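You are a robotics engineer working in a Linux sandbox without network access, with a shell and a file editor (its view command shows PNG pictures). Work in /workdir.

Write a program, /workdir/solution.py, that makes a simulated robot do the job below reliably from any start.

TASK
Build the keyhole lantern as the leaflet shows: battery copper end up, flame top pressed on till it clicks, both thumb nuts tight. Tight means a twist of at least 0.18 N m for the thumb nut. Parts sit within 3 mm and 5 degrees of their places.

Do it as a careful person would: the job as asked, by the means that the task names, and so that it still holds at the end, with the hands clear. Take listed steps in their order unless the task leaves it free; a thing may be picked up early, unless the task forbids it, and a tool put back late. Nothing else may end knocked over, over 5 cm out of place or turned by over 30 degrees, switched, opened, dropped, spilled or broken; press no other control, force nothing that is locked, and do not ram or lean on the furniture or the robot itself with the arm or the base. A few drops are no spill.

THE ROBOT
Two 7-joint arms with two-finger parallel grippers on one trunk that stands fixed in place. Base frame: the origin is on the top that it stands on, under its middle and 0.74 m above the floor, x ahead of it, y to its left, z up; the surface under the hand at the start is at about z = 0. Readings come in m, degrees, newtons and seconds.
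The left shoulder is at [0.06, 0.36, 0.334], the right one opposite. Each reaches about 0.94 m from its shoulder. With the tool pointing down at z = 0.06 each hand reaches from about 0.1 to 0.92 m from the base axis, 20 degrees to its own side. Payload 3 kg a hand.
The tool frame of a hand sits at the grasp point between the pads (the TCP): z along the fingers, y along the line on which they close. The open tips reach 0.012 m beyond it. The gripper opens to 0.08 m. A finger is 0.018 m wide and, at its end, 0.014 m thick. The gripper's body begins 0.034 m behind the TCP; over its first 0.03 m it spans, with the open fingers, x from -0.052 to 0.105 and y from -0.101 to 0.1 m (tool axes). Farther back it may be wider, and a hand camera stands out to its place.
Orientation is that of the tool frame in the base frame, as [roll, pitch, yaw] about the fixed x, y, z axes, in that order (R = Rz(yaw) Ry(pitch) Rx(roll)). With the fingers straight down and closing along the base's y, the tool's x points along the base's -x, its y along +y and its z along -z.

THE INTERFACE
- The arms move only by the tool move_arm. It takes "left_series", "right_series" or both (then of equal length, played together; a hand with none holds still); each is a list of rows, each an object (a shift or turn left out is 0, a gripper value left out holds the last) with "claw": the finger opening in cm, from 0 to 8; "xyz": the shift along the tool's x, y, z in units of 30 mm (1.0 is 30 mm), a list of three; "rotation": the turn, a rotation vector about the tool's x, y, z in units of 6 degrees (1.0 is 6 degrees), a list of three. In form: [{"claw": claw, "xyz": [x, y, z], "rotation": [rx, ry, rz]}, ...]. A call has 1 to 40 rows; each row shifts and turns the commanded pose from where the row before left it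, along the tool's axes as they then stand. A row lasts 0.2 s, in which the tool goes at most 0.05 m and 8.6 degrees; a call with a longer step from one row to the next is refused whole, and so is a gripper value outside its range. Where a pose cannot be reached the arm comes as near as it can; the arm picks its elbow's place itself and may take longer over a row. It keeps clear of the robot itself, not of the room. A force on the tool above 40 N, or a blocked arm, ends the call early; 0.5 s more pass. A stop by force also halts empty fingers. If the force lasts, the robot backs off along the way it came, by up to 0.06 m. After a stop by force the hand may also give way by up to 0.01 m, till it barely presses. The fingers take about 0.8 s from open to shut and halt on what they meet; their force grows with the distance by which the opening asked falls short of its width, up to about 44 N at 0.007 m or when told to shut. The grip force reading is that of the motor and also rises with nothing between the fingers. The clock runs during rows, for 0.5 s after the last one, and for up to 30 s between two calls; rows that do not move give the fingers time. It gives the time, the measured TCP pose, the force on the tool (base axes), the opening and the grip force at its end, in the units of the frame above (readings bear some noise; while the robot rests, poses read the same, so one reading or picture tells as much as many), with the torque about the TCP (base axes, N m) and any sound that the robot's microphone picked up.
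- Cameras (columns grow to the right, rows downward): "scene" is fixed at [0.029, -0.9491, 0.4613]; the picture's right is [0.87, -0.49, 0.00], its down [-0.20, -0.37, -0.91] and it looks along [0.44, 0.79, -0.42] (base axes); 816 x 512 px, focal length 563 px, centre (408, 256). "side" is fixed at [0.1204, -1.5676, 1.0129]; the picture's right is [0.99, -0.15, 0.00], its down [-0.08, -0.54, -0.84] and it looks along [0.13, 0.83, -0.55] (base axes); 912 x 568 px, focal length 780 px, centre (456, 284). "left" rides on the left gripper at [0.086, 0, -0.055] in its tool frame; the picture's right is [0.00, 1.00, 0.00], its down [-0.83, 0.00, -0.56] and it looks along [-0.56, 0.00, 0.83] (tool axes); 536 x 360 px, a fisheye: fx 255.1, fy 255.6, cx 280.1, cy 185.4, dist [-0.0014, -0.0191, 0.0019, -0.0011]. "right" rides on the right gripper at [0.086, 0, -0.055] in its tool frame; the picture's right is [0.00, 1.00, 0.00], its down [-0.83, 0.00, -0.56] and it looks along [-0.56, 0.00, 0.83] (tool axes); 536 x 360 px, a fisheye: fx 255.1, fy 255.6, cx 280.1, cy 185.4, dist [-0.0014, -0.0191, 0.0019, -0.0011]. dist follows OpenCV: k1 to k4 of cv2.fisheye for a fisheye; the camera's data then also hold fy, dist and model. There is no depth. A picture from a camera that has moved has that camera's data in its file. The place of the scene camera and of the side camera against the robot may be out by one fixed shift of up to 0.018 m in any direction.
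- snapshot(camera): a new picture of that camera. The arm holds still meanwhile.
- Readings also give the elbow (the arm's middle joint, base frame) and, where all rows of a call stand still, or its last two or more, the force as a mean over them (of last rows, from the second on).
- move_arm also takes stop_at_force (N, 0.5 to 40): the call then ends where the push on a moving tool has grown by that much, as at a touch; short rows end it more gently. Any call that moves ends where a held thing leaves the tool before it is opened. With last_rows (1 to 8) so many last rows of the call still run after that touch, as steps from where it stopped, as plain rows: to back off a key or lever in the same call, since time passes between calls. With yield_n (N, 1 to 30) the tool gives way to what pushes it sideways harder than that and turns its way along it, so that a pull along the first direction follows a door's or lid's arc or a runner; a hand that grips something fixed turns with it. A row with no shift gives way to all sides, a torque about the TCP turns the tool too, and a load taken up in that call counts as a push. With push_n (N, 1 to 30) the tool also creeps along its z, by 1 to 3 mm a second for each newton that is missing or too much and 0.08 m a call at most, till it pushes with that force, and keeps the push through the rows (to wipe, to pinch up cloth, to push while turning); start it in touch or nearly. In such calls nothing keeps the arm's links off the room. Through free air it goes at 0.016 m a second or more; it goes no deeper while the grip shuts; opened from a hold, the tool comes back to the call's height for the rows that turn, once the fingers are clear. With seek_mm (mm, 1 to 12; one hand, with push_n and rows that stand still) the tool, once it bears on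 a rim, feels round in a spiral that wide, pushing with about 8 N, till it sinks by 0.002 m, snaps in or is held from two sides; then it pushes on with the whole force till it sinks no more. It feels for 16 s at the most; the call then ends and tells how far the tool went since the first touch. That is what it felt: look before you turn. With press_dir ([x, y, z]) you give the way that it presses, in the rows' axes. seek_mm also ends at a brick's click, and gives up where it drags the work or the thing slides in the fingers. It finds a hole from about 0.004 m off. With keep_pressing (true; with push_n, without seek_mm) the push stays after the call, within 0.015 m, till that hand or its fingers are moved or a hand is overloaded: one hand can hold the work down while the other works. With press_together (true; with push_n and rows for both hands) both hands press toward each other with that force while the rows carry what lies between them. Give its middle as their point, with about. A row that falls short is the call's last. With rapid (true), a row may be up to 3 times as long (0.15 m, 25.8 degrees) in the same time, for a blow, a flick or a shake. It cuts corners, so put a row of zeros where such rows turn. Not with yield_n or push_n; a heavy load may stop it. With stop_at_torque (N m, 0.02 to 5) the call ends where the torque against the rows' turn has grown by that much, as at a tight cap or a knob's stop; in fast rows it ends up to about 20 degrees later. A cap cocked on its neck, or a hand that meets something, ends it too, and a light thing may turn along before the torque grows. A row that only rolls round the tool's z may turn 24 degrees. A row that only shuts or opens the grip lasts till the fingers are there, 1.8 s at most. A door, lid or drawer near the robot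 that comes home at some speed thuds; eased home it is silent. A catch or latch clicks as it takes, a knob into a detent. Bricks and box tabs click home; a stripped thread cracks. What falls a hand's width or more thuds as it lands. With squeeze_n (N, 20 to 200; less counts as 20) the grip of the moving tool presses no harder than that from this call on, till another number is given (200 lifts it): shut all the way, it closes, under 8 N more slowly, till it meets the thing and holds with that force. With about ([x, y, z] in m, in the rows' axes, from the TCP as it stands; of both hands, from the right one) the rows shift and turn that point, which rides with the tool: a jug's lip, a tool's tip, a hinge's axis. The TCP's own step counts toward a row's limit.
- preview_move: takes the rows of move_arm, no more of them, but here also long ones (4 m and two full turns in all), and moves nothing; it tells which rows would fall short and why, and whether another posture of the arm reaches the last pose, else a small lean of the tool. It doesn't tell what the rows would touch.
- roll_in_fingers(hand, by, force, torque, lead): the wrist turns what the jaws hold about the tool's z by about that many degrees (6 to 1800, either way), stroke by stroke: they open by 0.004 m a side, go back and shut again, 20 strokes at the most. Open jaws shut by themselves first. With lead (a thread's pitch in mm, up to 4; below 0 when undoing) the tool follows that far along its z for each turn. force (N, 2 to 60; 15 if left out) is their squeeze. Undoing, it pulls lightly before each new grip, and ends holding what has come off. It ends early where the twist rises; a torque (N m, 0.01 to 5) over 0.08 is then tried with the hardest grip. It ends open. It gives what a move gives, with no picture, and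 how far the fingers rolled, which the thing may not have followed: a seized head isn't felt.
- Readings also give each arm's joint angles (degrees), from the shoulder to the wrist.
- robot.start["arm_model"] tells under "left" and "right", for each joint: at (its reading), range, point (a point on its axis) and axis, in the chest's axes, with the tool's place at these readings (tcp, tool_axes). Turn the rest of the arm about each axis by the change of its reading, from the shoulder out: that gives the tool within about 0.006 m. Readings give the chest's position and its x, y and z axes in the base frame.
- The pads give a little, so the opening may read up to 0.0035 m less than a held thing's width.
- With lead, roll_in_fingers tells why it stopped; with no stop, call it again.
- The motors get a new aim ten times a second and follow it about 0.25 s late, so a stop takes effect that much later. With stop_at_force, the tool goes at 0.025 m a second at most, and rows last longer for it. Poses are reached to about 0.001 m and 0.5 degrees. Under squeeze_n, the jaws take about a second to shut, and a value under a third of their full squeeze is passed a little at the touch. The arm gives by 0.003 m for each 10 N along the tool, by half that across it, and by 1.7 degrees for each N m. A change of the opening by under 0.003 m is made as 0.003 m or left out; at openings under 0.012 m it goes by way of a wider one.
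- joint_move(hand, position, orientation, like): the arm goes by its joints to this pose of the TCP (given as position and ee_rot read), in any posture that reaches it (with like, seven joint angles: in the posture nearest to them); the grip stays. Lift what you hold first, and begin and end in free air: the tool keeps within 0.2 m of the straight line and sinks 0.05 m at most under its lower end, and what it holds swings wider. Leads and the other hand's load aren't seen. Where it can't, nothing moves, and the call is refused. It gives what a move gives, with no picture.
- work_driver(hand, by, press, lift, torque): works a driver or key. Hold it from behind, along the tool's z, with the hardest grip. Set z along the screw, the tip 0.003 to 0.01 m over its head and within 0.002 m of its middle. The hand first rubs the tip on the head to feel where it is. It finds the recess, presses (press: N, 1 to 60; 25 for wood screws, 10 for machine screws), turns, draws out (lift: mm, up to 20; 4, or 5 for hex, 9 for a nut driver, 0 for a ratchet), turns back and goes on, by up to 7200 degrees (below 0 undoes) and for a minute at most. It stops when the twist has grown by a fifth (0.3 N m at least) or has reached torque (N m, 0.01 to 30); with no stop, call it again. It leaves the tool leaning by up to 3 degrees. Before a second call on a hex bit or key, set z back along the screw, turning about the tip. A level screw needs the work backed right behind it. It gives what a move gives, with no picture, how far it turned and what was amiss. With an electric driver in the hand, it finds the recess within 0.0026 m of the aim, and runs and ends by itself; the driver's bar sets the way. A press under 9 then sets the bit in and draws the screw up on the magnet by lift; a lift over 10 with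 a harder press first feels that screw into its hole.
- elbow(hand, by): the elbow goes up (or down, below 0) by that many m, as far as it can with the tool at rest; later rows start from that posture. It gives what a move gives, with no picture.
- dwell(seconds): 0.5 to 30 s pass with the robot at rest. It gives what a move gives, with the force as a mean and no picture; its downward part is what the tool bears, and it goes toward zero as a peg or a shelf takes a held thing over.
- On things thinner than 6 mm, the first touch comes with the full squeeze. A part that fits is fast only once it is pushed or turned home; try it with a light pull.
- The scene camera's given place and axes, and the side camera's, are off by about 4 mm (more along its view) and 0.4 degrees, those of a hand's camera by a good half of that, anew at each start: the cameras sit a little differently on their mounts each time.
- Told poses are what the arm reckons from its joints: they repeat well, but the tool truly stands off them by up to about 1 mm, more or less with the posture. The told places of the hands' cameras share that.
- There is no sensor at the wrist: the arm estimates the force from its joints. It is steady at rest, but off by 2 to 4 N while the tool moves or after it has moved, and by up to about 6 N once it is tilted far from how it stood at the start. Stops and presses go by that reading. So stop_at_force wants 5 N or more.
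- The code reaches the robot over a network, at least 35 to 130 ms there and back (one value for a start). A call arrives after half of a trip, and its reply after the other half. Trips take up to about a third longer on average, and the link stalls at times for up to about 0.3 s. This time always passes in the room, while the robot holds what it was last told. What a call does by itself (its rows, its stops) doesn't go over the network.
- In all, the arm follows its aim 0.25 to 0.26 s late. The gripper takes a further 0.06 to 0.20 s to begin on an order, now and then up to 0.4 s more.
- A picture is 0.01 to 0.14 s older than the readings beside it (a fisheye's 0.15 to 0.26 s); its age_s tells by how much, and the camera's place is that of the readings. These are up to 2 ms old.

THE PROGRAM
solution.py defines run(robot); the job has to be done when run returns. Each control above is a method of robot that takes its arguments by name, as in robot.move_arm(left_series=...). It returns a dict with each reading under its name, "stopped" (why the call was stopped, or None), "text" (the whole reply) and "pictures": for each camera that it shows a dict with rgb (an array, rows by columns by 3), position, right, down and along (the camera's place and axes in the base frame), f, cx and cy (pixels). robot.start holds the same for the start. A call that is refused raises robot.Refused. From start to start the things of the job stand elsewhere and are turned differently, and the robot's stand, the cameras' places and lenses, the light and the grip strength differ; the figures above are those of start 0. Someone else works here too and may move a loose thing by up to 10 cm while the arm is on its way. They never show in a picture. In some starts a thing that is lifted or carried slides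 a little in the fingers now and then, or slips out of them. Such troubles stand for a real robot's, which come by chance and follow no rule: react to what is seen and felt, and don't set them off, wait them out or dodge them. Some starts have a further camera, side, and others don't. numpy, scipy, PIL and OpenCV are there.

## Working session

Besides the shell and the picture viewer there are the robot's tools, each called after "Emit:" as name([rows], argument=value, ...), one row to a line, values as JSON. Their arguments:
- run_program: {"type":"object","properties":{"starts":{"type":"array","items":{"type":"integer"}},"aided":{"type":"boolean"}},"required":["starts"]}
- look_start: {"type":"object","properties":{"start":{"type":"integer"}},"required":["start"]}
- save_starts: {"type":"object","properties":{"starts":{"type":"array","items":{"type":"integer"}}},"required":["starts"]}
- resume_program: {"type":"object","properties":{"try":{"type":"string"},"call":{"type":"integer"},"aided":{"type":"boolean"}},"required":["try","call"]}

Start 0 reads:
time_s: 0.0
left_position: [0.588, 0.1717, 0.2738]
left_ee_rot: [-180.0, 0.0, 179.9]
left_ft_force: [0.0, 0.0, 0.0]
left_ft_torque: [0.0, 0.0, 0.0]
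left_width: 0.0799
left_finger_force: 0.0
left_joint angles: [11.0, 5.8, 8.8, 120.3, -1.1, 54.0, 20.3]
left_elbow: [0.169, 0.3259, 0.6401]
right_position: [0.5027, -0.3159, 0.2947]
right_ee_rot: [-180.0, 0.0, 179.9]
right_ft_force: [0.0, 0.0, 0.0]
right_ft_torque: [0.0, 0.0, 0.0]
right_width: 0.0799
right_finger_force: 0.1
right_joint angles: [1.4, -15.1, 4.1, 141.0, 1.4, 54.0, 4.7]
right_elbow: [0.0571, -0.3539, 0.661]
chest position: [0.0001, 0.0, 0.3342]
chest axes: [[1.0, 0.0, 0.0], [0.0, 1.0, 0.0], [0.0, 0.0, 1.0]]
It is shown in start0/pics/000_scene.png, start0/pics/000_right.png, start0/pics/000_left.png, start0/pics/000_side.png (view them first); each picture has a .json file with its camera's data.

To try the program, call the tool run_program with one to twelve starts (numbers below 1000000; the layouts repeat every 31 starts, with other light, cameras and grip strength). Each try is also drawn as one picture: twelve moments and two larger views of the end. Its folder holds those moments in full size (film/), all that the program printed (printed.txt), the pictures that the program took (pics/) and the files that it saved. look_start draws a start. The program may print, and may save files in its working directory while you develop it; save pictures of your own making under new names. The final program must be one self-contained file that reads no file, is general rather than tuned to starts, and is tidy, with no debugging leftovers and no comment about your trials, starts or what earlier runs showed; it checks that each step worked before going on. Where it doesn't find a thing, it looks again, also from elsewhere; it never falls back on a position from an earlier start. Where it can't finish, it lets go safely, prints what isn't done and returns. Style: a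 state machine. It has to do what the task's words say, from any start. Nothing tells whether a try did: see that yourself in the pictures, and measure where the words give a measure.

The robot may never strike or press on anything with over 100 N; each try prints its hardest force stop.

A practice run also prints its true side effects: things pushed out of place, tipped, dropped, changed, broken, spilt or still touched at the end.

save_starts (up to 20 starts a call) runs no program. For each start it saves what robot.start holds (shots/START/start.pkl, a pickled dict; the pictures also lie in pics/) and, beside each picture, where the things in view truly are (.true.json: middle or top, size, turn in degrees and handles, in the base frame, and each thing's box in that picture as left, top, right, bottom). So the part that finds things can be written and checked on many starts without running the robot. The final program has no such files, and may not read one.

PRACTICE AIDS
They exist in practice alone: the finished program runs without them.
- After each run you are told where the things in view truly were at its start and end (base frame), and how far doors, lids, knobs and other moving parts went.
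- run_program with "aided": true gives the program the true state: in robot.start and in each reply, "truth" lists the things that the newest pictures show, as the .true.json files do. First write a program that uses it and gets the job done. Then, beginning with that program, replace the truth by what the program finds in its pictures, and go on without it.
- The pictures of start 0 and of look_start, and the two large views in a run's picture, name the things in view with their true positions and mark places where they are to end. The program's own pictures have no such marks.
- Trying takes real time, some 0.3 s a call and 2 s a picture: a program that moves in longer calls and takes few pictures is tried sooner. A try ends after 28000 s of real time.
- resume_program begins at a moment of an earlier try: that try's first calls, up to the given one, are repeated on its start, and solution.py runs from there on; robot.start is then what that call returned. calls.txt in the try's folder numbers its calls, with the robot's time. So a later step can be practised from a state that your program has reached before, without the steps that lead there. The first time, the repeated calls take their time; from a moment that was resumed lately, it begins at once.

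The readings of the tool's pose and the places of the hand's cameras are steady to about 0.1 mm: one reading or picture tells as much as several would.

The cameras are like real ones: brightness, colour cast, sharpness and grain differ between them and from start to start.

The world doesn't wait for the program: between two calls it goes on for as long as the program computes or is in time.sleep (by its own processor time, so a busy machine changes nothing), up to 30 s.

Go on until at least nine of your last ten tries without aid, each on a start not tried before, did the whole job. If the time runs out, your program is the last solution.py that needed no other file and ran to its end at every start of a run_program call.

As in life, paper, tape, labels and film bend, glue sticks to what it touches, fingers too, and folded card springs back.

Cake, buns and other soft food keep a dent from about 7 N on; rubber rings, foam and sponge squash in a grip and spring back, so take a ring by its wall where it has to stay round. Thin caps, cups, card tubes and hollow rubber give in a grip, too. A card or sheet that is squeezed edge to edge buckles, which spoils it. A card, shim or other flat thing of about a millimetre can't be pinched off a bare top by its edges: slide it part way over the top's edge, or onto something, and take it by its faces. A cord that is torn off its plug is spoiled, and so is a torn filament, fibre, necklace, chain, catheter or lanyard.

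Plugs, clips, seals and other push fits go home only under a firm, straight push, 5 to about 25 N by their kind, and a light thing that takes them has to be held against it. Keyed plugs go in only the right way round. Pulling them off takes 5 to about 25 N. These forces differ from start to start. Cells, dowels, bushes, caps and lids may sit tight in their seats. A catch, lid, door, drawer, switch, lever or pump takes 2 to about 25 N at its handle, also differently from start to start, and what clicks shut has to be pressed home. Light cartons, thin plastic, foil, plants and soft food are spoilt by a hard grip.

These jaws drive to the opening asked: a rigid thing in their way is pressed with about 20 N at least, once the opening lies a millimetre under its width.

```bash
cd /workdir; ls -laR . | head -60; cat start0/pics/*.json | head -200; nproc; python3 -V; pip list 2>/dev/null | head -80
```

```text
.:
total 16
drwxr-xr-x  4 agent agent 4096 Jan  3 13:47 .
drwxr-xr-x 22 root  root  4096 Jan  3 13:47 ..
drwxr-xr-x  2 agent agent 4096 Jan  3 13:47 pics
drwxr-xr-x  3 agent agent 4096 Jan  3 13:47 start0

./pics:
total 8
drwxr-xr-x 2 agent agent 4096 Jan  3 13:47 .
drwxr-xr-x 4 agent agent 4096 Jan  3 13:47 ..

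./start0:
total 12
drwxr-xr-x 3 agent agent 4096 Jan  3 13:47 .
drwxr-xr-x 4 agent agent 4096 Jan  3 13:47 ..
drwxr-xr-x 2 agent agent 4096 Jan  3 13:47 pics

./start0/pics:
total 2036
drwxr-xr-x 2 agent agent   4096 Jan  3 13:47 .
drwxr-xr-x 3 agent agent   4096 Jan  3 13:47 ..
-rw-r--r-- 1 agent agent    272 Jan  1  1970 000_left.json
-rw-r--r-- 1 agent agent 274073 Jan  1  1970 000_left.png
-rw-r--r-- 1 agent agent    272 Jan  1  1970 000_right.json
-rw-r--r-- 1 agent agent 287496 Jan  1  1970 000_right.png
-rw-r--r-- 1 agent agent    198 Jan  1  1970 000_scene.json
-rw-r--r-- 1 agent agent 668913 Jan  1  1970 000_scene.png
-rw-r--r-- 1 agent agent    198 Jan  1  1970 000_side.json
-rw-r--r-- 1 agent agent 821798 Jan  1  1970 000_side.png
{"position": [0.5024, 0.1719, 0.3283], "right": [0.001, 1.0, 0.0018], "down": [0.8279, -0.0019, 0.5609], "along": [0.5609, 0.0009, -0.8279], "f": 255.1, "cx": 280.1, "cy": 185.4, "fy": 255.6, "dist": [-0.0014, -0.0191, 0.0019, -0.0011], "model": "fisheye", "age_s": 0.171}{"position": [0.4173, -0.316, 0.3498], "right": [0.0007, 1.0, 0.0018], "down": [0.8276, -0.0016, 0.5613], "along": [0.5613, 0.001, -0.8276], "f": 255.1, "cx": 280.1, "cy": 185.4, "fy": 255.6, "dist": [-0.0014, -0.0191, 0.0019, -0.0011], "model": "fisheye", "age_s": 0.189}{"position": [0.029, -0.9491, 0.4613], "right": [0.8741, -0.4858, 0.0], "down": [-0.2048, -0.3685, -0.9068], "along": [0.4405, 0.7926, -0.4216], "f": 562.6, "cx": 408.0, "cy": 256.0, "age_s": 0.098}{"position": [0.1204, -1.5676, 1.0129], "right": [0.9886, -0.1505, 0.0], "down": [-0.0825, -0.5418, -0.8365], "along": [0.1259, 0.8269, -0.548], "f": 780.3, "cx": 456.0, "cy": 284.0, "age_s": 0.059}2
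Python 3.13.15
```

View /workdir/start0/pics/000_scene.png

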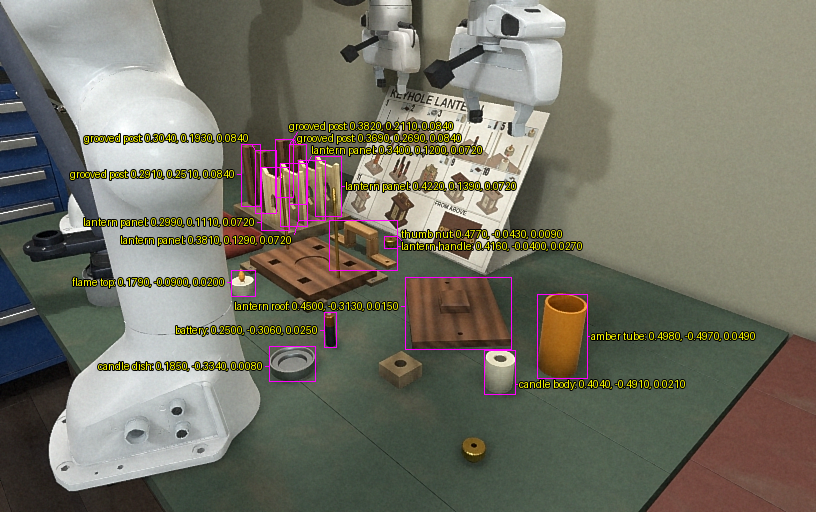

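View /workdir/start0/pics/000_right.png

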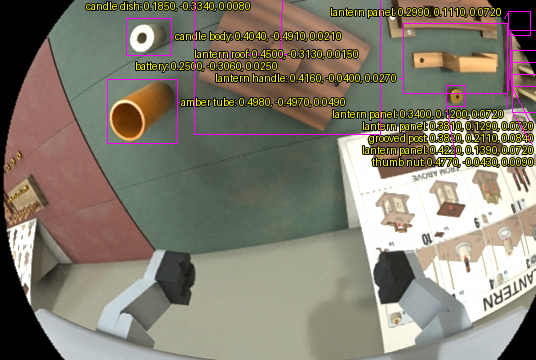

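View /workdir/start0/pics/000_left.png

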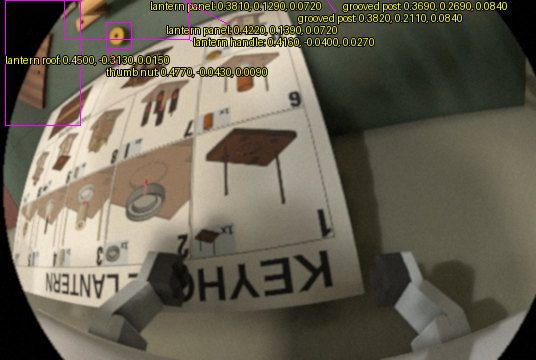

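View /workdir/start0/pics/000_side.png

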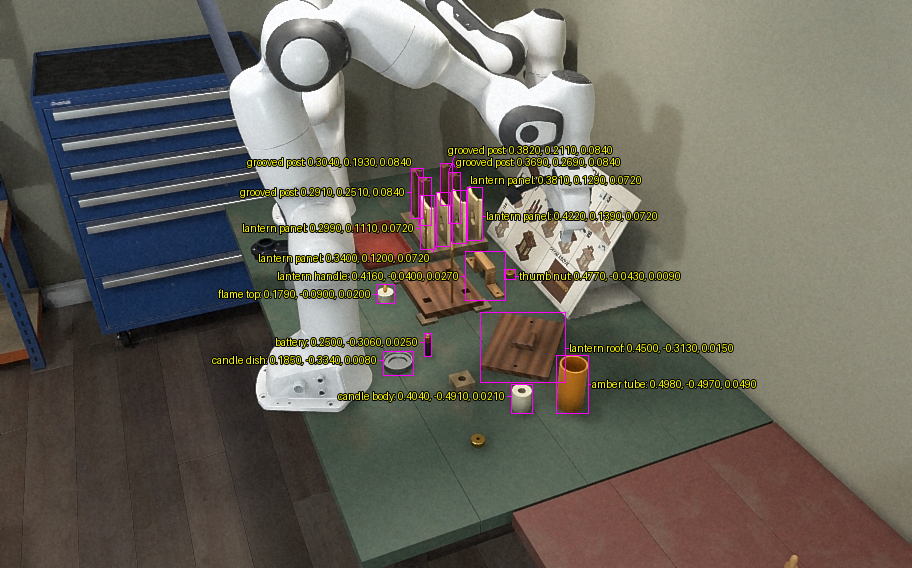

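Emit:
save_starts(starts=[0,1,2,3,4,5,6,7,8,9,10,11,12,13,14,15,16,17,18,19])

```text
shots/0: start.pkl, pics/000_scene.true.json, pics/000_right.true.json, pics/000_left.true.json, pics/000_side.true.json
shots/1: start.pkl, pics/000_scene.true.json, pics/000_right.true.json, pics/000_left.true.json, pics/000_side.true.json
shots/2: start.pkl, pics/000_scene.true.json, pics/000_right.true.json, pics/000_left.true.json, pics/000_side.true.json
shots/3: start.pkl, pics/000_scene.true.json, pics/000_right.true.json, pics/000_left.true.json, pics/000_side.true.json
shots/4: start.pkl, pics/000_scene.true.json, pics/000_right.true.json, pics/000_left.true.json, pics/000_side.true.json
shots/5: start.pkl, pics/000_scene.true.json, pics/000_right.true.json, pics/000_left.true.json, pics/000_side.true.json
shots/6: start.pkl, pics/000_scene.true.json, pics/000_right.true.json, pics/000_left.true.json, pics/000_side.true.json
shots/7: start.pkl, pics/000_scene.true.json, pics/000_right.true.json, pics/000_left.true.json, pics/000_side.true.json
shots/8: start.pkl, pics/000_scene.true.json, pics/000_right.true.json, pics/000_left.true.json, pics/000_side.true.json
shots/9: start.pkl, pics/000_scene.true.json, pics/000_right.true.json, pics/000_left.true.json, pics/000_side.true.json
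shots/10: start.pkl, pics/000_scene.true.json, pics/000_right.true.json, pics/000_left.true.json, pics/000_side.true.json
shots/11: start.pkl, pics/000_scene.true.json, pics/000_right.true.json, pics/000_left.true.json, pics/000_side.true.json
shots/12: start.pkl, pics/000_scene.true.json, pics/000_right.true.json, pics/000_left.true.json, pics/000_side.true.json
shots/13: start.pkl, pics/000_scene.true.json, pics/000_right.true.json, pics/000_left.true.json, pics/000_side.true.json
shots/14: start.pkl, pics/000_scene.true.json, pics/000_right.true.json, pics/000_left.true.json, pics/000_side.true.json
shots/15: start.pkl, pics/000_scene.true.json, pics/000_right.true.json, pics/000_left.true.json, pics/000_side.true.json
shots/16: start.pkl, pics/000_scene.true.json, pics/000_right.true.json, pics/000_left.true.json, pics/000_side.true.json
shots/17: start.pkl, pics/000_scene.true.json, pics/000_right.true.json, pics/000_left.true.json, pics/000_side.true.json
shots/18: start.pkl, pics/000_scene.true.json, pics/000_right.true.json, pics/000_left.true.json, pics/000_side.true.json
shots/19: start.pkl, pics/000_scene.true.json, pics/000_right.true.json, pics/000_left.true.json, pics/000_side.true.json
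```

```bash
cd /workdir; ls shots shots/0 shots/0/pics; cat shots/0/pics/*scene.true.json; python3 -c "
import cv2, scipy, numpy; print(cv2.__version__, scipy.__version__, numpy.__version__)"; free -g; python3 -c "import torch"; python3 -c "import matplotlib"; which gcc g++ cc
```

```text
shots:
0
1
10
11
12
13
14
15
16
17
18
19
2
3
4
5
6
7
8
9

shots/0:
pics
start.pkl

shots/0/pics:
000_left.json
000_left.png
000_left.true.json
000_right.json
000_right.png
000_right.true.json
000_scene.json
000_scene.png
000_scene.true.json
000_side.json
000_side.png
000_side.true.json
{"time_s": 0.0, "things": [{"name": "grooved post", "centre": [0.291, 0.251, 0.084], "size": [0.024, 0.024, 0.144], "yaw": -77.0, "tilt": 0, "foot_top_z": [0.012, 0.156], "box": [241, 144, 260, 206]}, {"name": "lantern panel", "centre": [0.299, 0.111, 0.072], "size": [0.079, 0.008, 0.128], "yaw": -77.0, "tilt": 0, "foot_top_z": [0.008, 0.136], "box": [261, 167, 289, 230]}, {"name": "grooved post", "centre": [0.369, 0.269, 0.084], "size": [0.024, 0.024, 0.144], "yaw": -77.0, "tilt": 0, "foot_top_z": [0.012, 0.156], "box": [275, 139, 293, 197]}, {"name": "lantern panel", "centre": [0.34, 0.12, 0.072], "size": [0.079, 0.008, 0.128], "yaw": -77.0, "tilt": 0, "foot_top_z": [0.008, 0.136], "box": [280, 163, 307, 226]}, {"name": "grooved post", "centre": [0.304, 0.193, 0.084], "size": [0.024, 0.024, 0.144], "yaw": -77.0, "tilt": 0, "foot_top_z": [0.012, 0.156], "box": [255, 150, 276, 213]}, {"name": "lantern panel", "centre": [0.381, 0.129, 0.072], "size": [0.079, 0.008, 0.128], "yaw": -77.0, "tilt": 0, "foot_top_z": [0.008, 0.136], "box": [298, 160, 325, 220]}, {"name": "grooved post", "centre": [0.382, 0.211, 0.084], "size": [0.024, 0.024, 0.144], "yaw": -77.0, "tilt": 0, "foot_top_z": [0.012, 0.156], "box":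 [289, 144, 306, 204]}, {"name": "lantern panel", "centre": [0.422, 0.139, 0.072], "size": [0.079, 0.008, 0.128], "yaw": -77.0, "tilt": 0, "foot_top_z": [0.008, 0.136], "box": [315, 156, 341, 216]}, {"name": "candle dish", "centre": [0.185, -0.334, 0.008], "size": [0.059, 0.059, 0.015], "yaw": 38.0, "tilt": 0, "foot_top_z": [0.0, 0.015], "box": [269, 346, 315, 381]}, {"name": "candle body", "centre": [0.404, -0.491, 0.021], "size": [0.036, 0.036, 0.042], "yaw": 165.0, "tilt": 0, "foot_top_z": [0.0, 0.042], "box": [484, 350, 515, 394]}, {"name": "battery", "centre": [0.25, -0.306, 0.025], "size": [0.014, 0.014, 0.05], "yaw": -126.0, "tilt": 0, "foot_top_z": [0.0, 0.051], "box": [324, 312, 336, 347]}, {"name": "amber tube", "centre": [0.498, -0.497, 0.049], "size": [0.051, 0.051, 0.098], "yaw": -173.0, "tilt": 0, "foot_top_z": [0.0, 0.098], "box": [537, 294, 587, 378]}, {"name": "lantern roof", "centre": [0.45, -0.313, 0.015], "size": [0.19, 0.14, 0.029], "yaw": -115.0, "tilt": 0, "foot_top_z": [0.0, 0.029], "box": [405, 277, 511, 349]}, {"name": "lantern handle", "centre": [0.416, -0.04, 0.027], "size": [0.182, 0.022, 0.054], "yaw": -77.0, "tilt": 0, "foot_top_z": [0.0, 0.054], "box": [329, 220, 397, 270]}, {"name": "flame top", "centre": [0.179, -0.09, 0.02], "size": [0.036, 0.036, 0.04], "yaw": 36.0, "tilt": 0, "foot_top_z": [0.0, 0.04], "box": [231, 270, 255, 296]}, {"name": "thumb nut", "centre": [0.477, -0.043, 0.009], "size": [0.026, 0.026, 0.017], "yaw": -126.0, "tilt": 0, "foot_top_z": [0.0, 0.017], "box": [384, 236, 397, 248]}]}4.12.0 1.16.1 2.3.5
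               total        used        free      shared  buff/cache   available
Mem:               3           0           3           0           0           3
Swap:              0           0           0Traceback (most recent call last):
  File "<string>", line 1, in <module>
    import torch
ModuleNotFoundError: No module named 'torch'
Traceback (most recent call last):
  File "<string>", line 1, in <module>
    import matplotlib
ModuleNotFoundError: No module named 'matplotlib'
which: no gcc in (/usr/local/sbin:/usr/local/bin:/usr/sbin:/usr/bin:/sbin:/bin)
which: no g++ in (/usr/local/sbin:/usr/local/bin:/usr/sbin:/usr/bin:/sbin:/bin)
which: no cc in (/usr/local/sbin:/usr/local/bin:/usr/sbin:/usr/bin:/sbin:/bin)
```

Emit:
save_starts(starts=[20,21,22,23,24,25,26,27,28,29,30])

```text
shots/20: start.pkl, pics/000_scene.true.json, pics/000_right.true.json, pics/000_left.true.json, pics/000_side.true.json
shots/21: start.pkl, pics/000_scene.true.json, pics/000_right.true.json, pics/000_left.true.json, pics/000_side.true.json
shots/22: start.pkl, pics/000_scene.true.json, pics/000_right.true.json, pics/000_left.true.json, pics/000_side.true.json
shots/23: start.pkl, pics/000_scene.true.json, pics/000_right.true.json, pics/000_left.true.json, pics/000_side.true.json
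shots/24: start.pkl, pics/000_scene.true.json, pics/000_right.true.json, pics/000_left.true.json, pics/000_side.true.json
shots/25: start.pkl, pics/000_scene.true.json, pics/000_right.true.json, pics/000_left.true.json, pics/000_side.true.json
shots/26: start.pkl, pics/000_scene.true.json, pics/000_right.true.json, pics/000_left.true.json, pics/000_side.true.json
shots/27: start.pkl, pics/000_scene.true.json, pics/000_right.true.json, pics/000_left.true.json, pics/000_side.true.json
shots/28: start.pkl, pics/000_scene.true.json, pics/000_right.true.json, pics/000_left.true.json, pics/000_side.true.json
shots/29: start.pkl, pics/000_scene.true.json, pics/000_right.true.json, pics/000_left.true.json, pics/000_side.true.json
shots/30: start.pkl, pics/000_scene.true.json, pics/000_right.true.json, pics/000_left.true.json, pics/000_side.true.json
```

```bash
cd /workdir; python3 -c "
import pickle, numpy as np
s=pickle.load(open('shots/0/start.pkl','rb'))
def show(d,ind=0):
    for k,v in d.items():
        if isinstance(v,dict):
            print(' '*ind,k); show(v,ind+2)
        elif isinstance(v,np.ndarray): print(' '*ind,k,v.shape,v.dtype)
        else: print(' '*ind,k,repr(v))
show(s)
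"
```

```text
 stopped None
 text 'time_s: 0.0\nleft_position: [0.588, 0.1717, 0.2738]\nleft_ee_rot: [-180.0, 0.0, 179.9]\nleft_ft_force: [0.0, 0.0, 0.0]\nleft_ft_torque: [0.0, 0.0, 0.0]\nleft_width: 0.0799\nleft_finger_force: 0.0\nleft_joint angles: [11.0, 5.8, 8.8, 120.3, -1.1, 54.0, 20.3]\nleft_elbow: [0.169, 0.3259, 0.6401]\nright_position: [0.5027, -0.3159, 0.2947]\nright_ee_rot: [-180.0, 0.0, 179.9]\nright_ft_force: [0.0, 0.0, 0.0]\nright_ft_torque: [0.0, 0.0, 0.0]\nright_width: 0.0799\nright_finger_force: 0.1\nright_joint angles: [1.4, -15.1, 4.1, 141.0, 1.4, 54.0, 4.7]\nright_elbow: [0.0571, -0.3539, 0.661]\nchest position: [0.0001, 0.0, 0.3342]\nchest axes: [[1.0, 0.0, 0.0], [0.0, 1.0, 0.0], [0.0, 0.0, 1.0]]'
 time_s 0.0
 left_position [0.588, 0.1717, 0.2738]
 left_ee_rot [-180.0, 0.0, 179.9]
 left_ft_force [0.0, 0.0, 0.0]
 left_ft_torque [0.0, 0.0, 0.0]
 left_width 0.0799
 left_finger_force 0.0
 left_joint angles [11.0, 5.8, 8.8, 120.3, -1.1, 54.0, 20.3]
 left_elbow [0.169, 0.3259, 0.6401]
 right_position [0.5027, -0.3159, 0.2947]
 right_ee_rot [-180.0, 0.0, 179.9]
 right_ft_force [0.0, 0.0, 0.0]
 right_ft_torque [0.0, 0.0, 0.0]
 right_width 0.0799
 right_finger_force 0.1
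 right_joint angles [1.4, -15.1, 4.1, 141.0, 1.4, 54.0, 4.7]
 right_elbow [0.0571, -0.3539, 0.661]
 chest position [0.0001, 0.0, 0.3342]
 chest axes [[1.0, 0.0, 0.0], [0.0, 1.0, 0.0], [0.0, 0.0, 1.0]]
 pictures
   scene
     position (3,) float64
     right (3,) float64
     down (3,) float64
     along (3,) float64
     f 562.6
     cx 408.0
     cy 256.0
     age_s 0.098
     rgb (512, 816, 3) uint8
   right
     position (3,) float64
     right (3,) float64
     down (3,) float64
     along (3,) float64
     f 255.1
     cx 280.1
     cy 185.4
     fy 255.6
     dist (4,) float64
     model 'fisheye'
     age_s 0.189
     rgb (360, 536, 3) uint8
   left
     position (3,) float64
     right (3,) float64
     down (3,) float64
     along (3,) float64
     f 255.1
     cx 280.1
     cy 185.4
     fy 255.6
     dist (4,) float64
     model 'fisheye'
     age_s 0.171
     rgb (360, 536, 3) uint8
   side
     position (3,) float64
     right (3,) float64
     down (3,) float64
     along (3,) float64
     f 780.3
     cx 456.0
     cy 284.0
     age_s 0.059
     rgb (568, 912, 3) uint8
 arm_model
   left
     at [10.98, 5.8, 8.81, 120.28, -1.11, 54.04, 20.35]
     range [[-164.0, 164.0], [-99.0, 99.0], [-164.0, 164.0], [6.0, 174.0], [-164.0, 164.0], [-33.0, 179.0], [-209.0, 119.0]]
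     point [[0.06, 0.36, 0.0], [0.06, 0.36, 0.0], [0.0914, 0.3539, 0.3144], [0.1686, 0.3261, 0.3062], [0.5057, 0.2024, 0.1472], [0.5057, 0.2024, 0.1472], [0.5881, 0.1718, 0.0401]]
     axis [[0.0, 0.0, -1.0], [0.1905, 0.9817, 0.0], [-0.0992, 0.0193, -0.9949], [0.3379, 0.9411, -0.0155], [-0.7582, 0.2819, 0.5879], [0.3486, 0.9373, 0.0001], [0.0007, -0.0004, 1.0]]
     slides [False, False, False, False, False, False, False]
     tcp [0.5881, 0.1718, -0.0599]
     tool_axes [[-1.0, 0.0009, 0.0007], [0.0009, 1.0, 0.0004], [-0.0007, 0.0004, -1.0]]
   right
     at [1.45, -15.05, 4.12, 140.99, 1.36, 54.05, 4.69]
     range [[-164.0, 164.0], [-99.0, 99.0], [-164.0, 164.0], [6.0, 174.0], [-164.0, 164.0], [-33.0, 179.0], [-209.0, 119.0]]
     point [[0.06, -0.36, 0.0], [0.06, -0.36, 0.0], [-0.022, -0.3621, 0.3052], [0.0572, -0.3541, 0.3266], [0.4151, -0.3231, 0.1678], [0.4151, -0.3231, 0.1678], [0.5028, -0.316, 0.0608]]
     axis [[0.0, 0.0, 1.0], [-0.0253, 0.9997, 0.0], [-0.2596, -0.0066, 0.9657], [-0.0946, 0.9953, -0.0187], [0.8067, 0.0656, -0.5873], [-0.0807, 0.9967, 0.0005], [-0.0003, 0.0005, -1.0]]
     slides [False, False, False, False, False, False, False]
     tcp [0.5028, -0.3159, -0.0392]
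     tool_axes [[-1.0, 0.001, 0.0003], [0.001, 1.0, 0.0005], [-0.0003, 0.0005, -1.0]]
```

```bash
cd /workdir; mkdir -p dev view; cat > dev/mont.py <<'E'
import cv2, numpy as np, sys
def mont(files, cols, out, scale=1.0, labels=True):
    ims=[]
    for f in files:
        im=cv2.imread(f) if isinstance(f,str) else f
        if im is None: continue
        if scale!=1: im=cv2.resize(im,None,fx=scale,fy=scale,interpolation=cv2.INTER_AREA if scale<1 else cv2.INTER_CUBIC)
        if labels and isinstance(f,str): cv2.putText(im,f[-32:],(3,14),0,0.45,(0,255,255),1)
        ims.append(im)
    h=max(i.shape[0] for i in ims); w=max(i.shape[1] for i in ims)
    rows=(len(ims)+cols-1)//cols
    M=np.zeros((rows*h,cols*w,3),np.uint8)
    for k,i in enumerate(ims):
        M[k//cols*h:k//cols*h+i.shape[0],k%cols*w:k%cols*w+i.shape[1]]=i
    cv2.imwrite(out,M)
if __name__=='__main__':
    mont(sys.argv[4:],int(sys.argv[2]),sys.argv[1],float(sys.argv[3]))
E
python3 dev/mont.py view/m1.png 2 1 shots/{1,2,3,4,5,6}/pics/000_scene.png
python3 - <<'E'
import json,glob,pickle
for s in range(31):
    th={}
    for f in glob.glob(f'shots/{s}/pics/*.true.json'):
        for t in json.load(open(f))['things']:
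            th[(t['name'],tuple(t['centre']))]=t
    st=pickle.load(open(f'shots/{s}/start.pkl','rb'))
    if s<4:
        print(s,list(st['pictures']),st['left_position'],st['right_position'],st['chest position'])
        for k in sorted(th): print('   ',{a:b for a,b in th[k].items() if a!='box'})
    else: print(s,list(st['pictures']),st['left_position'],st['right_position'],st['left_ee_rot'],len(th),st['pictures']['scene']['position'])
E
```

```text
0 ['scene', 'right', 'left', 'side'] [0.588, 0.1717, 0.2738] [0.5027, -0.3159, 0.2947] [0.0001, 0.0, 0.3342]
    {'name': 'amber tube', 'centre': [0.498, -0.497, 0.049], 'size': [0.051, 0.051, 0.098], 'yaw': -173.0, 'tilt': 0, 'foot_top_z': [0.0, 0.098]}
    {'name': 'battery', 'centre': [0.25, -0.306, 0.025], 'size': [0.014, 0.014, 0.05], 'yaw': -126.0, 'tilt': 0, 'foot_top_z': [0.0, 0.051]}
    {'name': 'candle body', 'centre': [0.404, -0.491, 0.021], 'size': [0.036, 0.036, 0.042], 'yaw': 165.0, 'tilt': 0, 'foot_top_z': [0.0, 0.042]}
    {'name': 'candle dish', 'centre': [0.185, -0.334, 0.008], 'size': [0.059, 0.059, 0.015], 'yaw': 38.0, 'tilt': 0, 'foot_top_z': [0.0, 0.015]}
    {'name': 'flame top', 'centre': [0.179, -0.09, 0.02], 'size': [0.036, 0.036, 0.04], 'yaw': 36.0, 'tilt': 0, 'foot_top_z': [0.0, 0.04]}
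    {'name': 'grooved post', 'centre': [0.291, 0.251, 0.084], 'size': [0.024, 0.024, 0.144], 'yaw': -77.0, 'tilt': 0, 'foot_top_z': [0.012, 0.156]}
    {'name': 'grooved post', 'centre': [0.304, 0.193, 0.084], 'size': [0.024, 0.024, 0.144], 'yaw': -77.0, 'tilt': 0, 'foot_top_z': [0.012, 0.156]}
    {'name': 'grooved post', 'centre': [0.369, 0.269, 0.084], 'size': [0.024, 0.024, 0.144], 'yaw': -77.0, 'tilt': 0, 'foot_top_z': [0.012, 0.156]}
    {'name': 'grooved post', 'centre': [0.382, 0.211, 0.084], 'size': [0.024, 0.024, 0.144], 'yaw': -77.0, 'tilt': 0, 'foot_top_z': [0.012, 0.156]}
    {'name': 'lantern handle', 'centre': [0.416, -0.04, 0.027], 'size': [0.182, 0.022, 0.054], 'yaw': -77.0, 'tilt': 0, 'foot_top_z': [0.0, 0.054]}
    {'name': 'lantern panel', 'centre': [0.299, 0.111, 0.072], 'size': [0.079, 0.008, 0.128], 'yaw': -77.0, 'tilt': 0, 'foot_top_z': [0.008, 0.136]}
    {'name': 'lantern panel', 'centre': [0.34, 0.12, 0.072], 'size': [0.079, 0.008, 0.128], 'yaw': -77.0, 'tilt': 0, 'foot_top_z': [0.008, 0.136]}
    {'name': 'lantern panel', 'centre': [0.381, 0.129, 0.072], 'size': [0.079, 0.008, 0.128], 'yaw': -77.0, 'tilt': 0, 'foot_top_z': [0.008, 0.136]}
    {'name': 'lantern panel', 'centre': [0.422, 0.139, 0.072], 'size': [0.079, 0.008, 0.128], 'yaw': -77.0, 'tilt': 0, 'foot_top_z': [0.008, 0.136]}
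    {'name': 'lantern roof', 'centre': [0.45, -0.313, 0.015], 'size': [0.19, 0.14, 0.029], 'yaw': -115.0, 'tilt': 0, 'foot_top_z': [0.0, 0.029]}
    {'name': 'thumb nut', 'centre': [0.477, -0.043, 0.009], 'size': [0.026, 0.026, 0.017], 'yaw': -126.0, 'tilt': 0, 'foot_top_z': [0.0, 0.017]}
1 ['scene', 'right', 'left', 'side'] [0.5423, 0.3427, 0.3128] [0.5304, -0.1053, 0.269] [0.0001, 0.0, 0.3339]
    {'name': 'amber tube', 'centre': [0.258, -0.129, 0.049], 'size': [0.051, 0.051, 0.098], 'yaw': 125.0, 'tilt': 0, 'foot_top_z': [0.0, 0.098]}
    {'name': 'battery', 'centre': [0.079, -0.095, 0.025], 'size': [0.014, 0.014, 0.05], 'yaw': 30.0, 'tilt': 0, 'foot_top_z': [0.0, 0.051]}
    {'name': 'candle body', 'centre': [0.247, -0.312, 0.021], 'size': [0.036, 0.036, 0.042], 'yaw': -162.0, 'tilt': 0, 'foot_top_z': [0.0, 0.042]}
    {'name': 'candle dish', 'centre': [0.146, 0.088, 0.008], 'size': [0.059, 0.059, 0.015], 'yaw': -22.0, 'tilt': 0, 'foot_top_z': [0.0, 0.015]}
    {'name': 'flame top', 'centre': [0.184, -0.102, 0.02], 'size': [0.036, 0.036, 0.04], 'yaw': 56.0, 'tilt': 0, 'foot_top_z': [0.0, 0.04]}
    {'name': 'grooved post', 'centre': [0.431, 0.344, 0.084], 'size': [0.024, 0.024, 0.144], 'yaw': -102.0, 'tilt': 0, 'foot_top_z': [0.012, 0.156]}
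    {'name': 'grooved post', 'centre': [0.444, 0.402, 0.084], 'size': [0.024, 0.024, 0.144], 'yaw': -102.0, 'tilt': 0, 'foot_top_z': [0.012, 0.156]}
    {'name': 'grooved post', 'centre': [0.509, 0.327, 0.084], 'size': [0.024, 0.024, 0.144], 'yaw': -102.0, 'tilt': 0, 'foot_top_z': [0.012, 0.156]}
    {'name': 'grooved post', 'centre': [0.522, 0.385, 0.084], 'size': [0.024, 0.024, 0.144], 'yaw': -102.0, 'tilt': 0, 'foot_top_z': [0.012, 0.156]}
    {'name': 'lantern handle', 'centre': [0.477, 0.08, 0.027], 'size': [0.182, 0.022, 0.054], 'yaw': -108.0, 'tilt': 0, 'foot_top_z': [0.0, 0.054]}
    {'name': 'lantern panel', 'centre': [0.391, 0.272, 0.072], 'size': [0.079, 0.008, 0.128], 'yaw': -102.0, 'tilt': 0, 'foot_top_z': [0.008, 0.136]}
    {'name': 'lantern panel', 'centre': [0.432, 0.263, 0.072], 'size': [0.079, 0.008, 0.128], 'yaw': -102.0, 'tilt': 0, 'foot_top_z': [0.008, 0.136]}
    {'name': 'lantern panel', 'centre': [0.473, 0.254, 0.072], 'size': [0.079, 0.008, 0.128], 'yaw': -102.0, 'tilt': 0, 'foot_top_z': [0.008, 0.136]}
    {'name': 'lantern panel', 'centre': [0.514, 0.245, 0.072], 'size': [0.079, 0.008, 0.128], 'yaw': -102.0, 'tilt': 0, 'foot_top_z': [0.008, 0.136]}
    {'name': 'lantern roof', 'centre': [0.392, -0.169, 0.015], 'size': [0.19, 0.14, 0.029], 'yaw': -95.0, 'tilt': 0, 'foot_top_z': [0.0, 0.029]}
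    {'name': 'thumb nut', 'centre': [0.079, -0.048, 0.009], 'size': [0.026, 0.026, 0.017], 'yaw': 159.0, 'tilt': 0, 'foot_top_z': [0.0, 0.017]}
2 ['scene', 'right', 'left', 'side'] [0.4216, 0.4265, 0.3437] [0.6946, -0.36, 0.241] [0.0001, 0.0002, 0.3341]
    {'name': 'amber tube', 'centre': [0.111, -0.143, 0.049], 'size': [0.051, 0.051, 0.098], 'yaw': -103.0, 'tilt': 0, 'foot_top_z': [0.0, 0.098]}
    {'name': 'battery', 'centre': [0.222, -0.124, 0.025], 'size': [0.014, 0.014, 0.05], 'yaw': 168.0, 'tilt': 0, 'foot_top_z': [0.0, 0.051]}
    {'name': 'candle body', 'centre': [0.404, -0.269, 0.021], 'size': [0.036, 0.036, 0.042], 'yaw': 47.0, 'tilt': 0, 'foot_top_z': [0.0, 0.042]}
    {'name': 'candle dish', 'centre': [0.185, 0.107, 0.008], 'size': [0.059, 0.059, 0.015], 'yaw': -82.0, 'tilt': 0, 'foot_top_z': [0.0, 0.015]}
    {'name': 'flame top', 'centre': [0.501, -0.267, 0.02], 'size': [0.036, 0.036, 0.04], 'yaw': 172.0, 'tilt': 0, 'foot_top_z': [0.0, 0.04]}
    {'name': 'grooved post', 'centre': [0.32, 0.472, 0.084], 'size': [0.024, 0.024, 0.144], 'yaw': -77.0, 'tilt': 0, 'foot_top_z': [0.012, 0.156]}
    {'name': 'grooved post', 'centre': [0.333, 0.413, 0.084], 'size': [0.024, 0.024, 0.144], 'yaw': -77.0, 'tilt': 0, 'foot_top_z': [0.012, 0.156]}
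    {'name': 'grooved post', 'centre': [0.398, 0.489, 0.084], 'size': [0.024, 0.024, 0.144], 'yaw': -77.0, 'tilt': 0, 'foot_top_z': [0.012, 0.156]}
    {'name': 'grooved post', 'centre': [0.411, 0.431, 0.084], 'size': [0.024, 0.024, 0.144], 'yaw': -77.0, 'tilt': 0, 'foot_top_z': [0.012, 0.156]}
    {'name': 'lantern handle', 'centre': [0.406, 0.134, 0.027], 'size': [0.182, 0.022, 0.054], 'yaw': -87.0, 'tilt': 0, 'foot_top_z': [0.0, 0.054]}
    {'name': 'lantern panel', 'centre': [0.328, 0.331, 0.072], 'size': [0.079, 0.008, 0.128], 'yaw': -77.0, 'tilt': 0, 'foot_top_z': [0.008, 0.136]}
    {'name': 'lantern panel', 'centre': [0.369, 0.34, 0.072], 'size': [0.079, 0.008, 0.128], 'yaw': -77.0, 'tilt': 0, 'foot_top_z': [0.008, 0.136]}
    {'name': 'lantern panel', 'centre': [0.41, 0.35, 0.072], 'size': [0.079, 0.008, 0.128], 'yaw': -77.0, 'tilt': 0, 'foot_top_z': [0.008, 0.136]}
    {'name': 'lantern panel', 'centre': [0.451, 0.359, 0.072], 'size': [0.079, 0.008, 0.128], 'yaw': -77.0, 'tilt': 0, 'foot_top_z': [0.008, 0.136]}
    {'name': 'lantern roof', 'centre': [0.439, -0.083, 0.015], 'size': [0.19, 0.14, 0.029], 'yaw': -68.0, 'tilt': 0, 'foot_top_z': [0.0, 0.029]}
    {'name': 'thumb nut', 'centre': [0.207, -0.036, 0.009], 'size': [0.026, 0.026, 0.017], 'yaw': 1.0, 'tilt': 0, 'foot_top_z': [0.0, 0.017]}
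3 ['scene', 'right', 'left', 'side'] [0.3243, 0.4006, 0.3225] [0.573, -0.3605, 0.2407] [-0.0001, 0.0001, 0.3341]
    {'name': 'amber tube', 'centre': [0.123, -0.245, 0.049], 'size': [0.051, 0.051, 0.098], 'yaw': 26.0, 'tilt': 0, 'foot_top_z': [0.0, 0.098]}
    {'name': 'battery', 'centre': [0.245, -0.214, 0.025], 'size': [0.014, 0.014, 0.05], 'yaw': -159.0, 'tilt': 0, 'foot_top_z': [0.0, 0.051]}
    {'name': 'candle body', 'centre': [0.082, -0.153, 0.021], 'size': [0.036, 0.036, 0.042], 'yaw': -150.0, 'tilt': 0, 'foot_top_z': [0.0, 0.042]}
    {'name': 'candle dish', 'centre': [0.198, -0.032, 0.008], 'size': [0.059, 0.059, 0.015], 'yaw': -20.0, 'tilt': 0, 'foot_top_z': [0.0, 0.015]}
    {'name': 'flame top', 'centre': [0.472, 0.042, 0.02], 'size': [0.036, 0.036, 0.04], 'yaw': 64.0, 'tilt': 0, 'foot_top_z': [0.0, 0.04]}
    {'name': 'grooved post', 'centre': [0.482, 0.418, 0.084], 'size': [0.024, 0.024, 0.144], 'yaw': -109.0, 'tilt': 0, 'foot_top_z': [0.012, 0.156]}
    {'name': 'grooved post', 'centre': [0.502, 0.475, 0.084], 'size': [0.024, 0.024, 0.144], 'yaw': -109.0, 'tilt': 0, 'foot_top_z': [0.012, 0.156]}
    {'name': 'grooved post', 'centre': [0.557, 0.392, 0.084], 'size': [0.024, 0.024, 0.144], 'yaw': -109.0, 'tilt': 0, 'foot_top_z': [0.012, 0.156]}
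    {'name': 'grooved post', 'centre': [0.577, 0.449, 0.084], 'size': [0.024, 0.024, 0.144], 'yaw': -109.0, 'tilt': 0, 'foot_top_z': [0.012, 0.156]}
    {'name': 'lantern handle', 'centre': [0.252, 0.179, 0.027], 'size': [0.182, 0.022, 0.054], 'yaw': 76.0, 'tilt': 0, 'foot_top_z': [0.0, 0.054]}
    {'name': 'lantern panel', 'centre': [0.434, 0.351, 0.072], 'size': [0.079, 0.008, 0.128], 'yaw': -109.0, 'tilt': 0, 'foot_top_z': [0.008, 0.136]}
    {'name': 'lantern panel', 'centre': [0.474, 0.338, 0.072], 'size': [0.079, 0.008, 0.128], 'yaw': -109.0, 'tilt': 0, 'foot_top_z': [0.008, 0.136]}
    {'name': 'lantern panel', 'centre': [0.513, 0.324, 0.072], 'size': [0.079, 0.008, 0.128], 'yaw': -109.0, 'tilt': 0, 'foot_top_z': [0.008, 0.136]}
    {'name': 'lantern panel', 'centre': [0.553, 0.31, 0.072], 'size': [0.079, 0.008, 0.128], 'yaw': -109.0, 'tilt': 0, 'foot_top_z': [0.008, 0.136]}
    {'name': 'lantern roof', 'centre': [0.377, -0.102, 0.015], 'size': [0.19, 0.14, 0.029], 'yaw': -114.0, 'tilt': 0, 'foot_top_z': [0.0, 0.029]}
    {'name': 'thumb nut', 'centre': [0.164, 0.094, 0.009], 'size': [0.026, 0.026, 0.017], 'yaw': -153.0, 'tilt': 0, 'foot_top_z': [0.0, 0.017]}
4 ['scene', 'right', 'left', 'side'] [0.3871, 0.4947, 0.3244] [0.5267, -0.0287, 0.2613] [-180.0, -0.1, 179.9] 16 [ 0.3848 -0.7921  0.429 ]
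5 ['scene', 'right', 'left', 'side'] [0.5702, 0.3174, 0.3372] [0.5731, -0.3598, 0.2404] [-179.9, 0.1, -179.9] 16 [ 0.6094 -0.8692  0.4223]
6 ['scene', 'right', 'left', 'side'] [0.5495, 0.2018, 0.3298] [0.5534, -0.2985, 0.3306] [-180.0, 0.0, -180.0] 16 [ 0.6083 -0.9685  0.5065]
7 ['scene', 'right', 'left', 'side'] [0.522, 0.4228, 0.2947] [0.5689, -0.0179, 0.2851] [-180.0, 0.0, 180.0] 16 [0.5345 0.9747 0.4499]
8 ['scene', 'right', 'left', 'side'] [0.6056, 0.1652, 0.2767] [0.5748, -0.2702, 0.2787] [180.0, 0.1, 180.0] 16 [ 0.0178 -1.3168  0.4481]
9 ['scene', 'right', 'left', 'side'] [0.4825, 0.4351, 0.3238] [0.6321, -0.0275, 0.3386] [-180.0, 0.0, 180.0] 16 [0.6633 0.9271 0.4866]
10 ['scene', 'right', 'left', 'side'] [0.5725, 0.3617, 0.3148] [0.5488, -0.1849, 0.3406] [180.0, 0.0, -180.0] 16 [ 0.2462 -1.2371  0.4857]
11 ['scene', 'right', 'left', 'side'] [0.4662, 0.2349, 0.3049] [0.6002, -0.3125, 0.2882] [180.0, 0.0, -180.0] 16 [ 0.418  -1.1717  0.5702]
12 ['scene', 'right', 'left', 'side'] [0.4344, 0.3794, 0.3477] [0.5729, -0.3599, 0.2411] [-180.0, -0.1, -180.0] 16 [0.5095 0.877  0.4799]
13 ['scene', 'right', 'left', 'side'] [0.4928, 0.4572, 0.2773] [0.5343, 0.0011, 0.2707] [180.0, 0.1, 180.0] 16 [0.197  1.0132 0.4076]
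14 ['scene', 'right', 'left', 'side'] [0.6037, 0.2097, 0.3021] [0.6939, -0.3595, 0.24] [-180.0, 0.0, 180.0] 16 [ 0.2741 -1.2561  0.4782]
15 ['scene', 'right', 'left', 'side'] [0.4621, 0.4208, 0.3257] [0.582, -0.0222, 0.2593] [180.0, 0.0, -180.0] 16 [ 0.5318 -0.8018  0.3111]
16 ['scene', 'right', 'left', 'side'] [0.5166, 0.2842, 0.2682] [0.5266, -0.0916, 0.2777] [-179.9, 0.0, 180.0] 16 [0.1068 0.905  0.3668]
17 ['scene', 'right', 'left', 'side'] [0.4999, 0.4434, 0.2542] [0.6949, -0.3601, 0.2536] [180.0, 0.2, -179.8] 16 [ 0.1215 -0.9287  0.4306]
18 ['scene', 'right', 'left', 'side'] [0.5407, 0.1111, 0.3558] [0.5312, -0.3537, 0.3387] [-180.0, 0.0, -180.0] 16 [ 0.187  -0.9806  0.4645]
19 ['scene', 'right', 'left', 'side'] [0.4562, 0.4933, 0.2989] [0.5348, 0.0484, 0.3225] [-179.9, -0.1, -179.8] 16 [0.1806 0.9513 0.507 ]
20 ['scene', 'right', 'left', 'side'] [0.5188, 0.1714, 0.2668] [0.6943, -0.3602, 0.2662] [180.0, 0.1, -180.0] 16 [ 0.0783 -0.9984  0.4803]
21 ['scene', 'right', 'left', 'side'] [0.4147, 0.4018, 0.2466] [0.4832, -0.045, 0.3298] [180.0, -0.1, 180.0] 16 [ 0.2937 -0.8174  0.4825]
22 ['scene', 'right', 'left', 'side'] [0.4159, 0.4883, 0.3559] [0.4852, 0.0121, 0.2518] [180.0, -0.1, 180.0] 16 [0.5366 0.9904 0.5768]
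23 ['scene', 'right', 'left', 'side'] [0.6331, 0.1742, 0.3489] [0.5757, -0.3356, 0.299] [179.9, 0.1, -179.9] 16 [0.5645 0.7158 0.5382]
24 ['scene', 'right', 'left', 'side'] [0.3851, 0.5015, 0.3103] [0.5304, 0.061, 0.3185] [180.0, 0.0, -179.9] 16 [0.6062 0.9906 0.5741]
25 ['scene', 'right', 'left', 'side'] [0.5188, 0.2199, 0.2499] [0.5717, -0.2368, 0.3211] [180.0, 0.0, -180.0] 16 [ 0.1283 -1.0216  0.3521]
26 ['scene', 'right', 'left', 'side'] [0.5193, 0.4262, 0.2474] [0.6943, -0.3599, 0.2475] [180.0, 0.0, -180.0] 16 [ 0.1302 -0.9233  0.4386]
27 ['scene', 'right', 'left', 'side'] [0.4325, 0.472, 0.3477] [0.6133, -0.0569, 0.2825] [-179.9, 0.1, -179.8] 16 [0.1339 0.9302 0.4426]
28 ['scene', 'right', 'left', 'side'] [0.4717, 0.4917, 0.3566] [0.6947, -0.3604, 0.2413] [180.0, 0.0, -180.0] 16 [0.3183 1.0236 0.4962]
29 ['scene', 'right', 'left', 'side'] [0.5077, 0.4398, 0.2604] [0.4848, 0.016, 0.2602] [180.0, 0.0, -180.0] 16 [0.5182 0.9856 0.3429]
30 ['scene', 'right', 'left', 'side'] [0.5415, 0.2941, 0.3518] [0.6947, -0.3597, 0.2411] [179.9, 0.1, 179.9] 16 [ 0.1441 -0.8727  0.4079]
```

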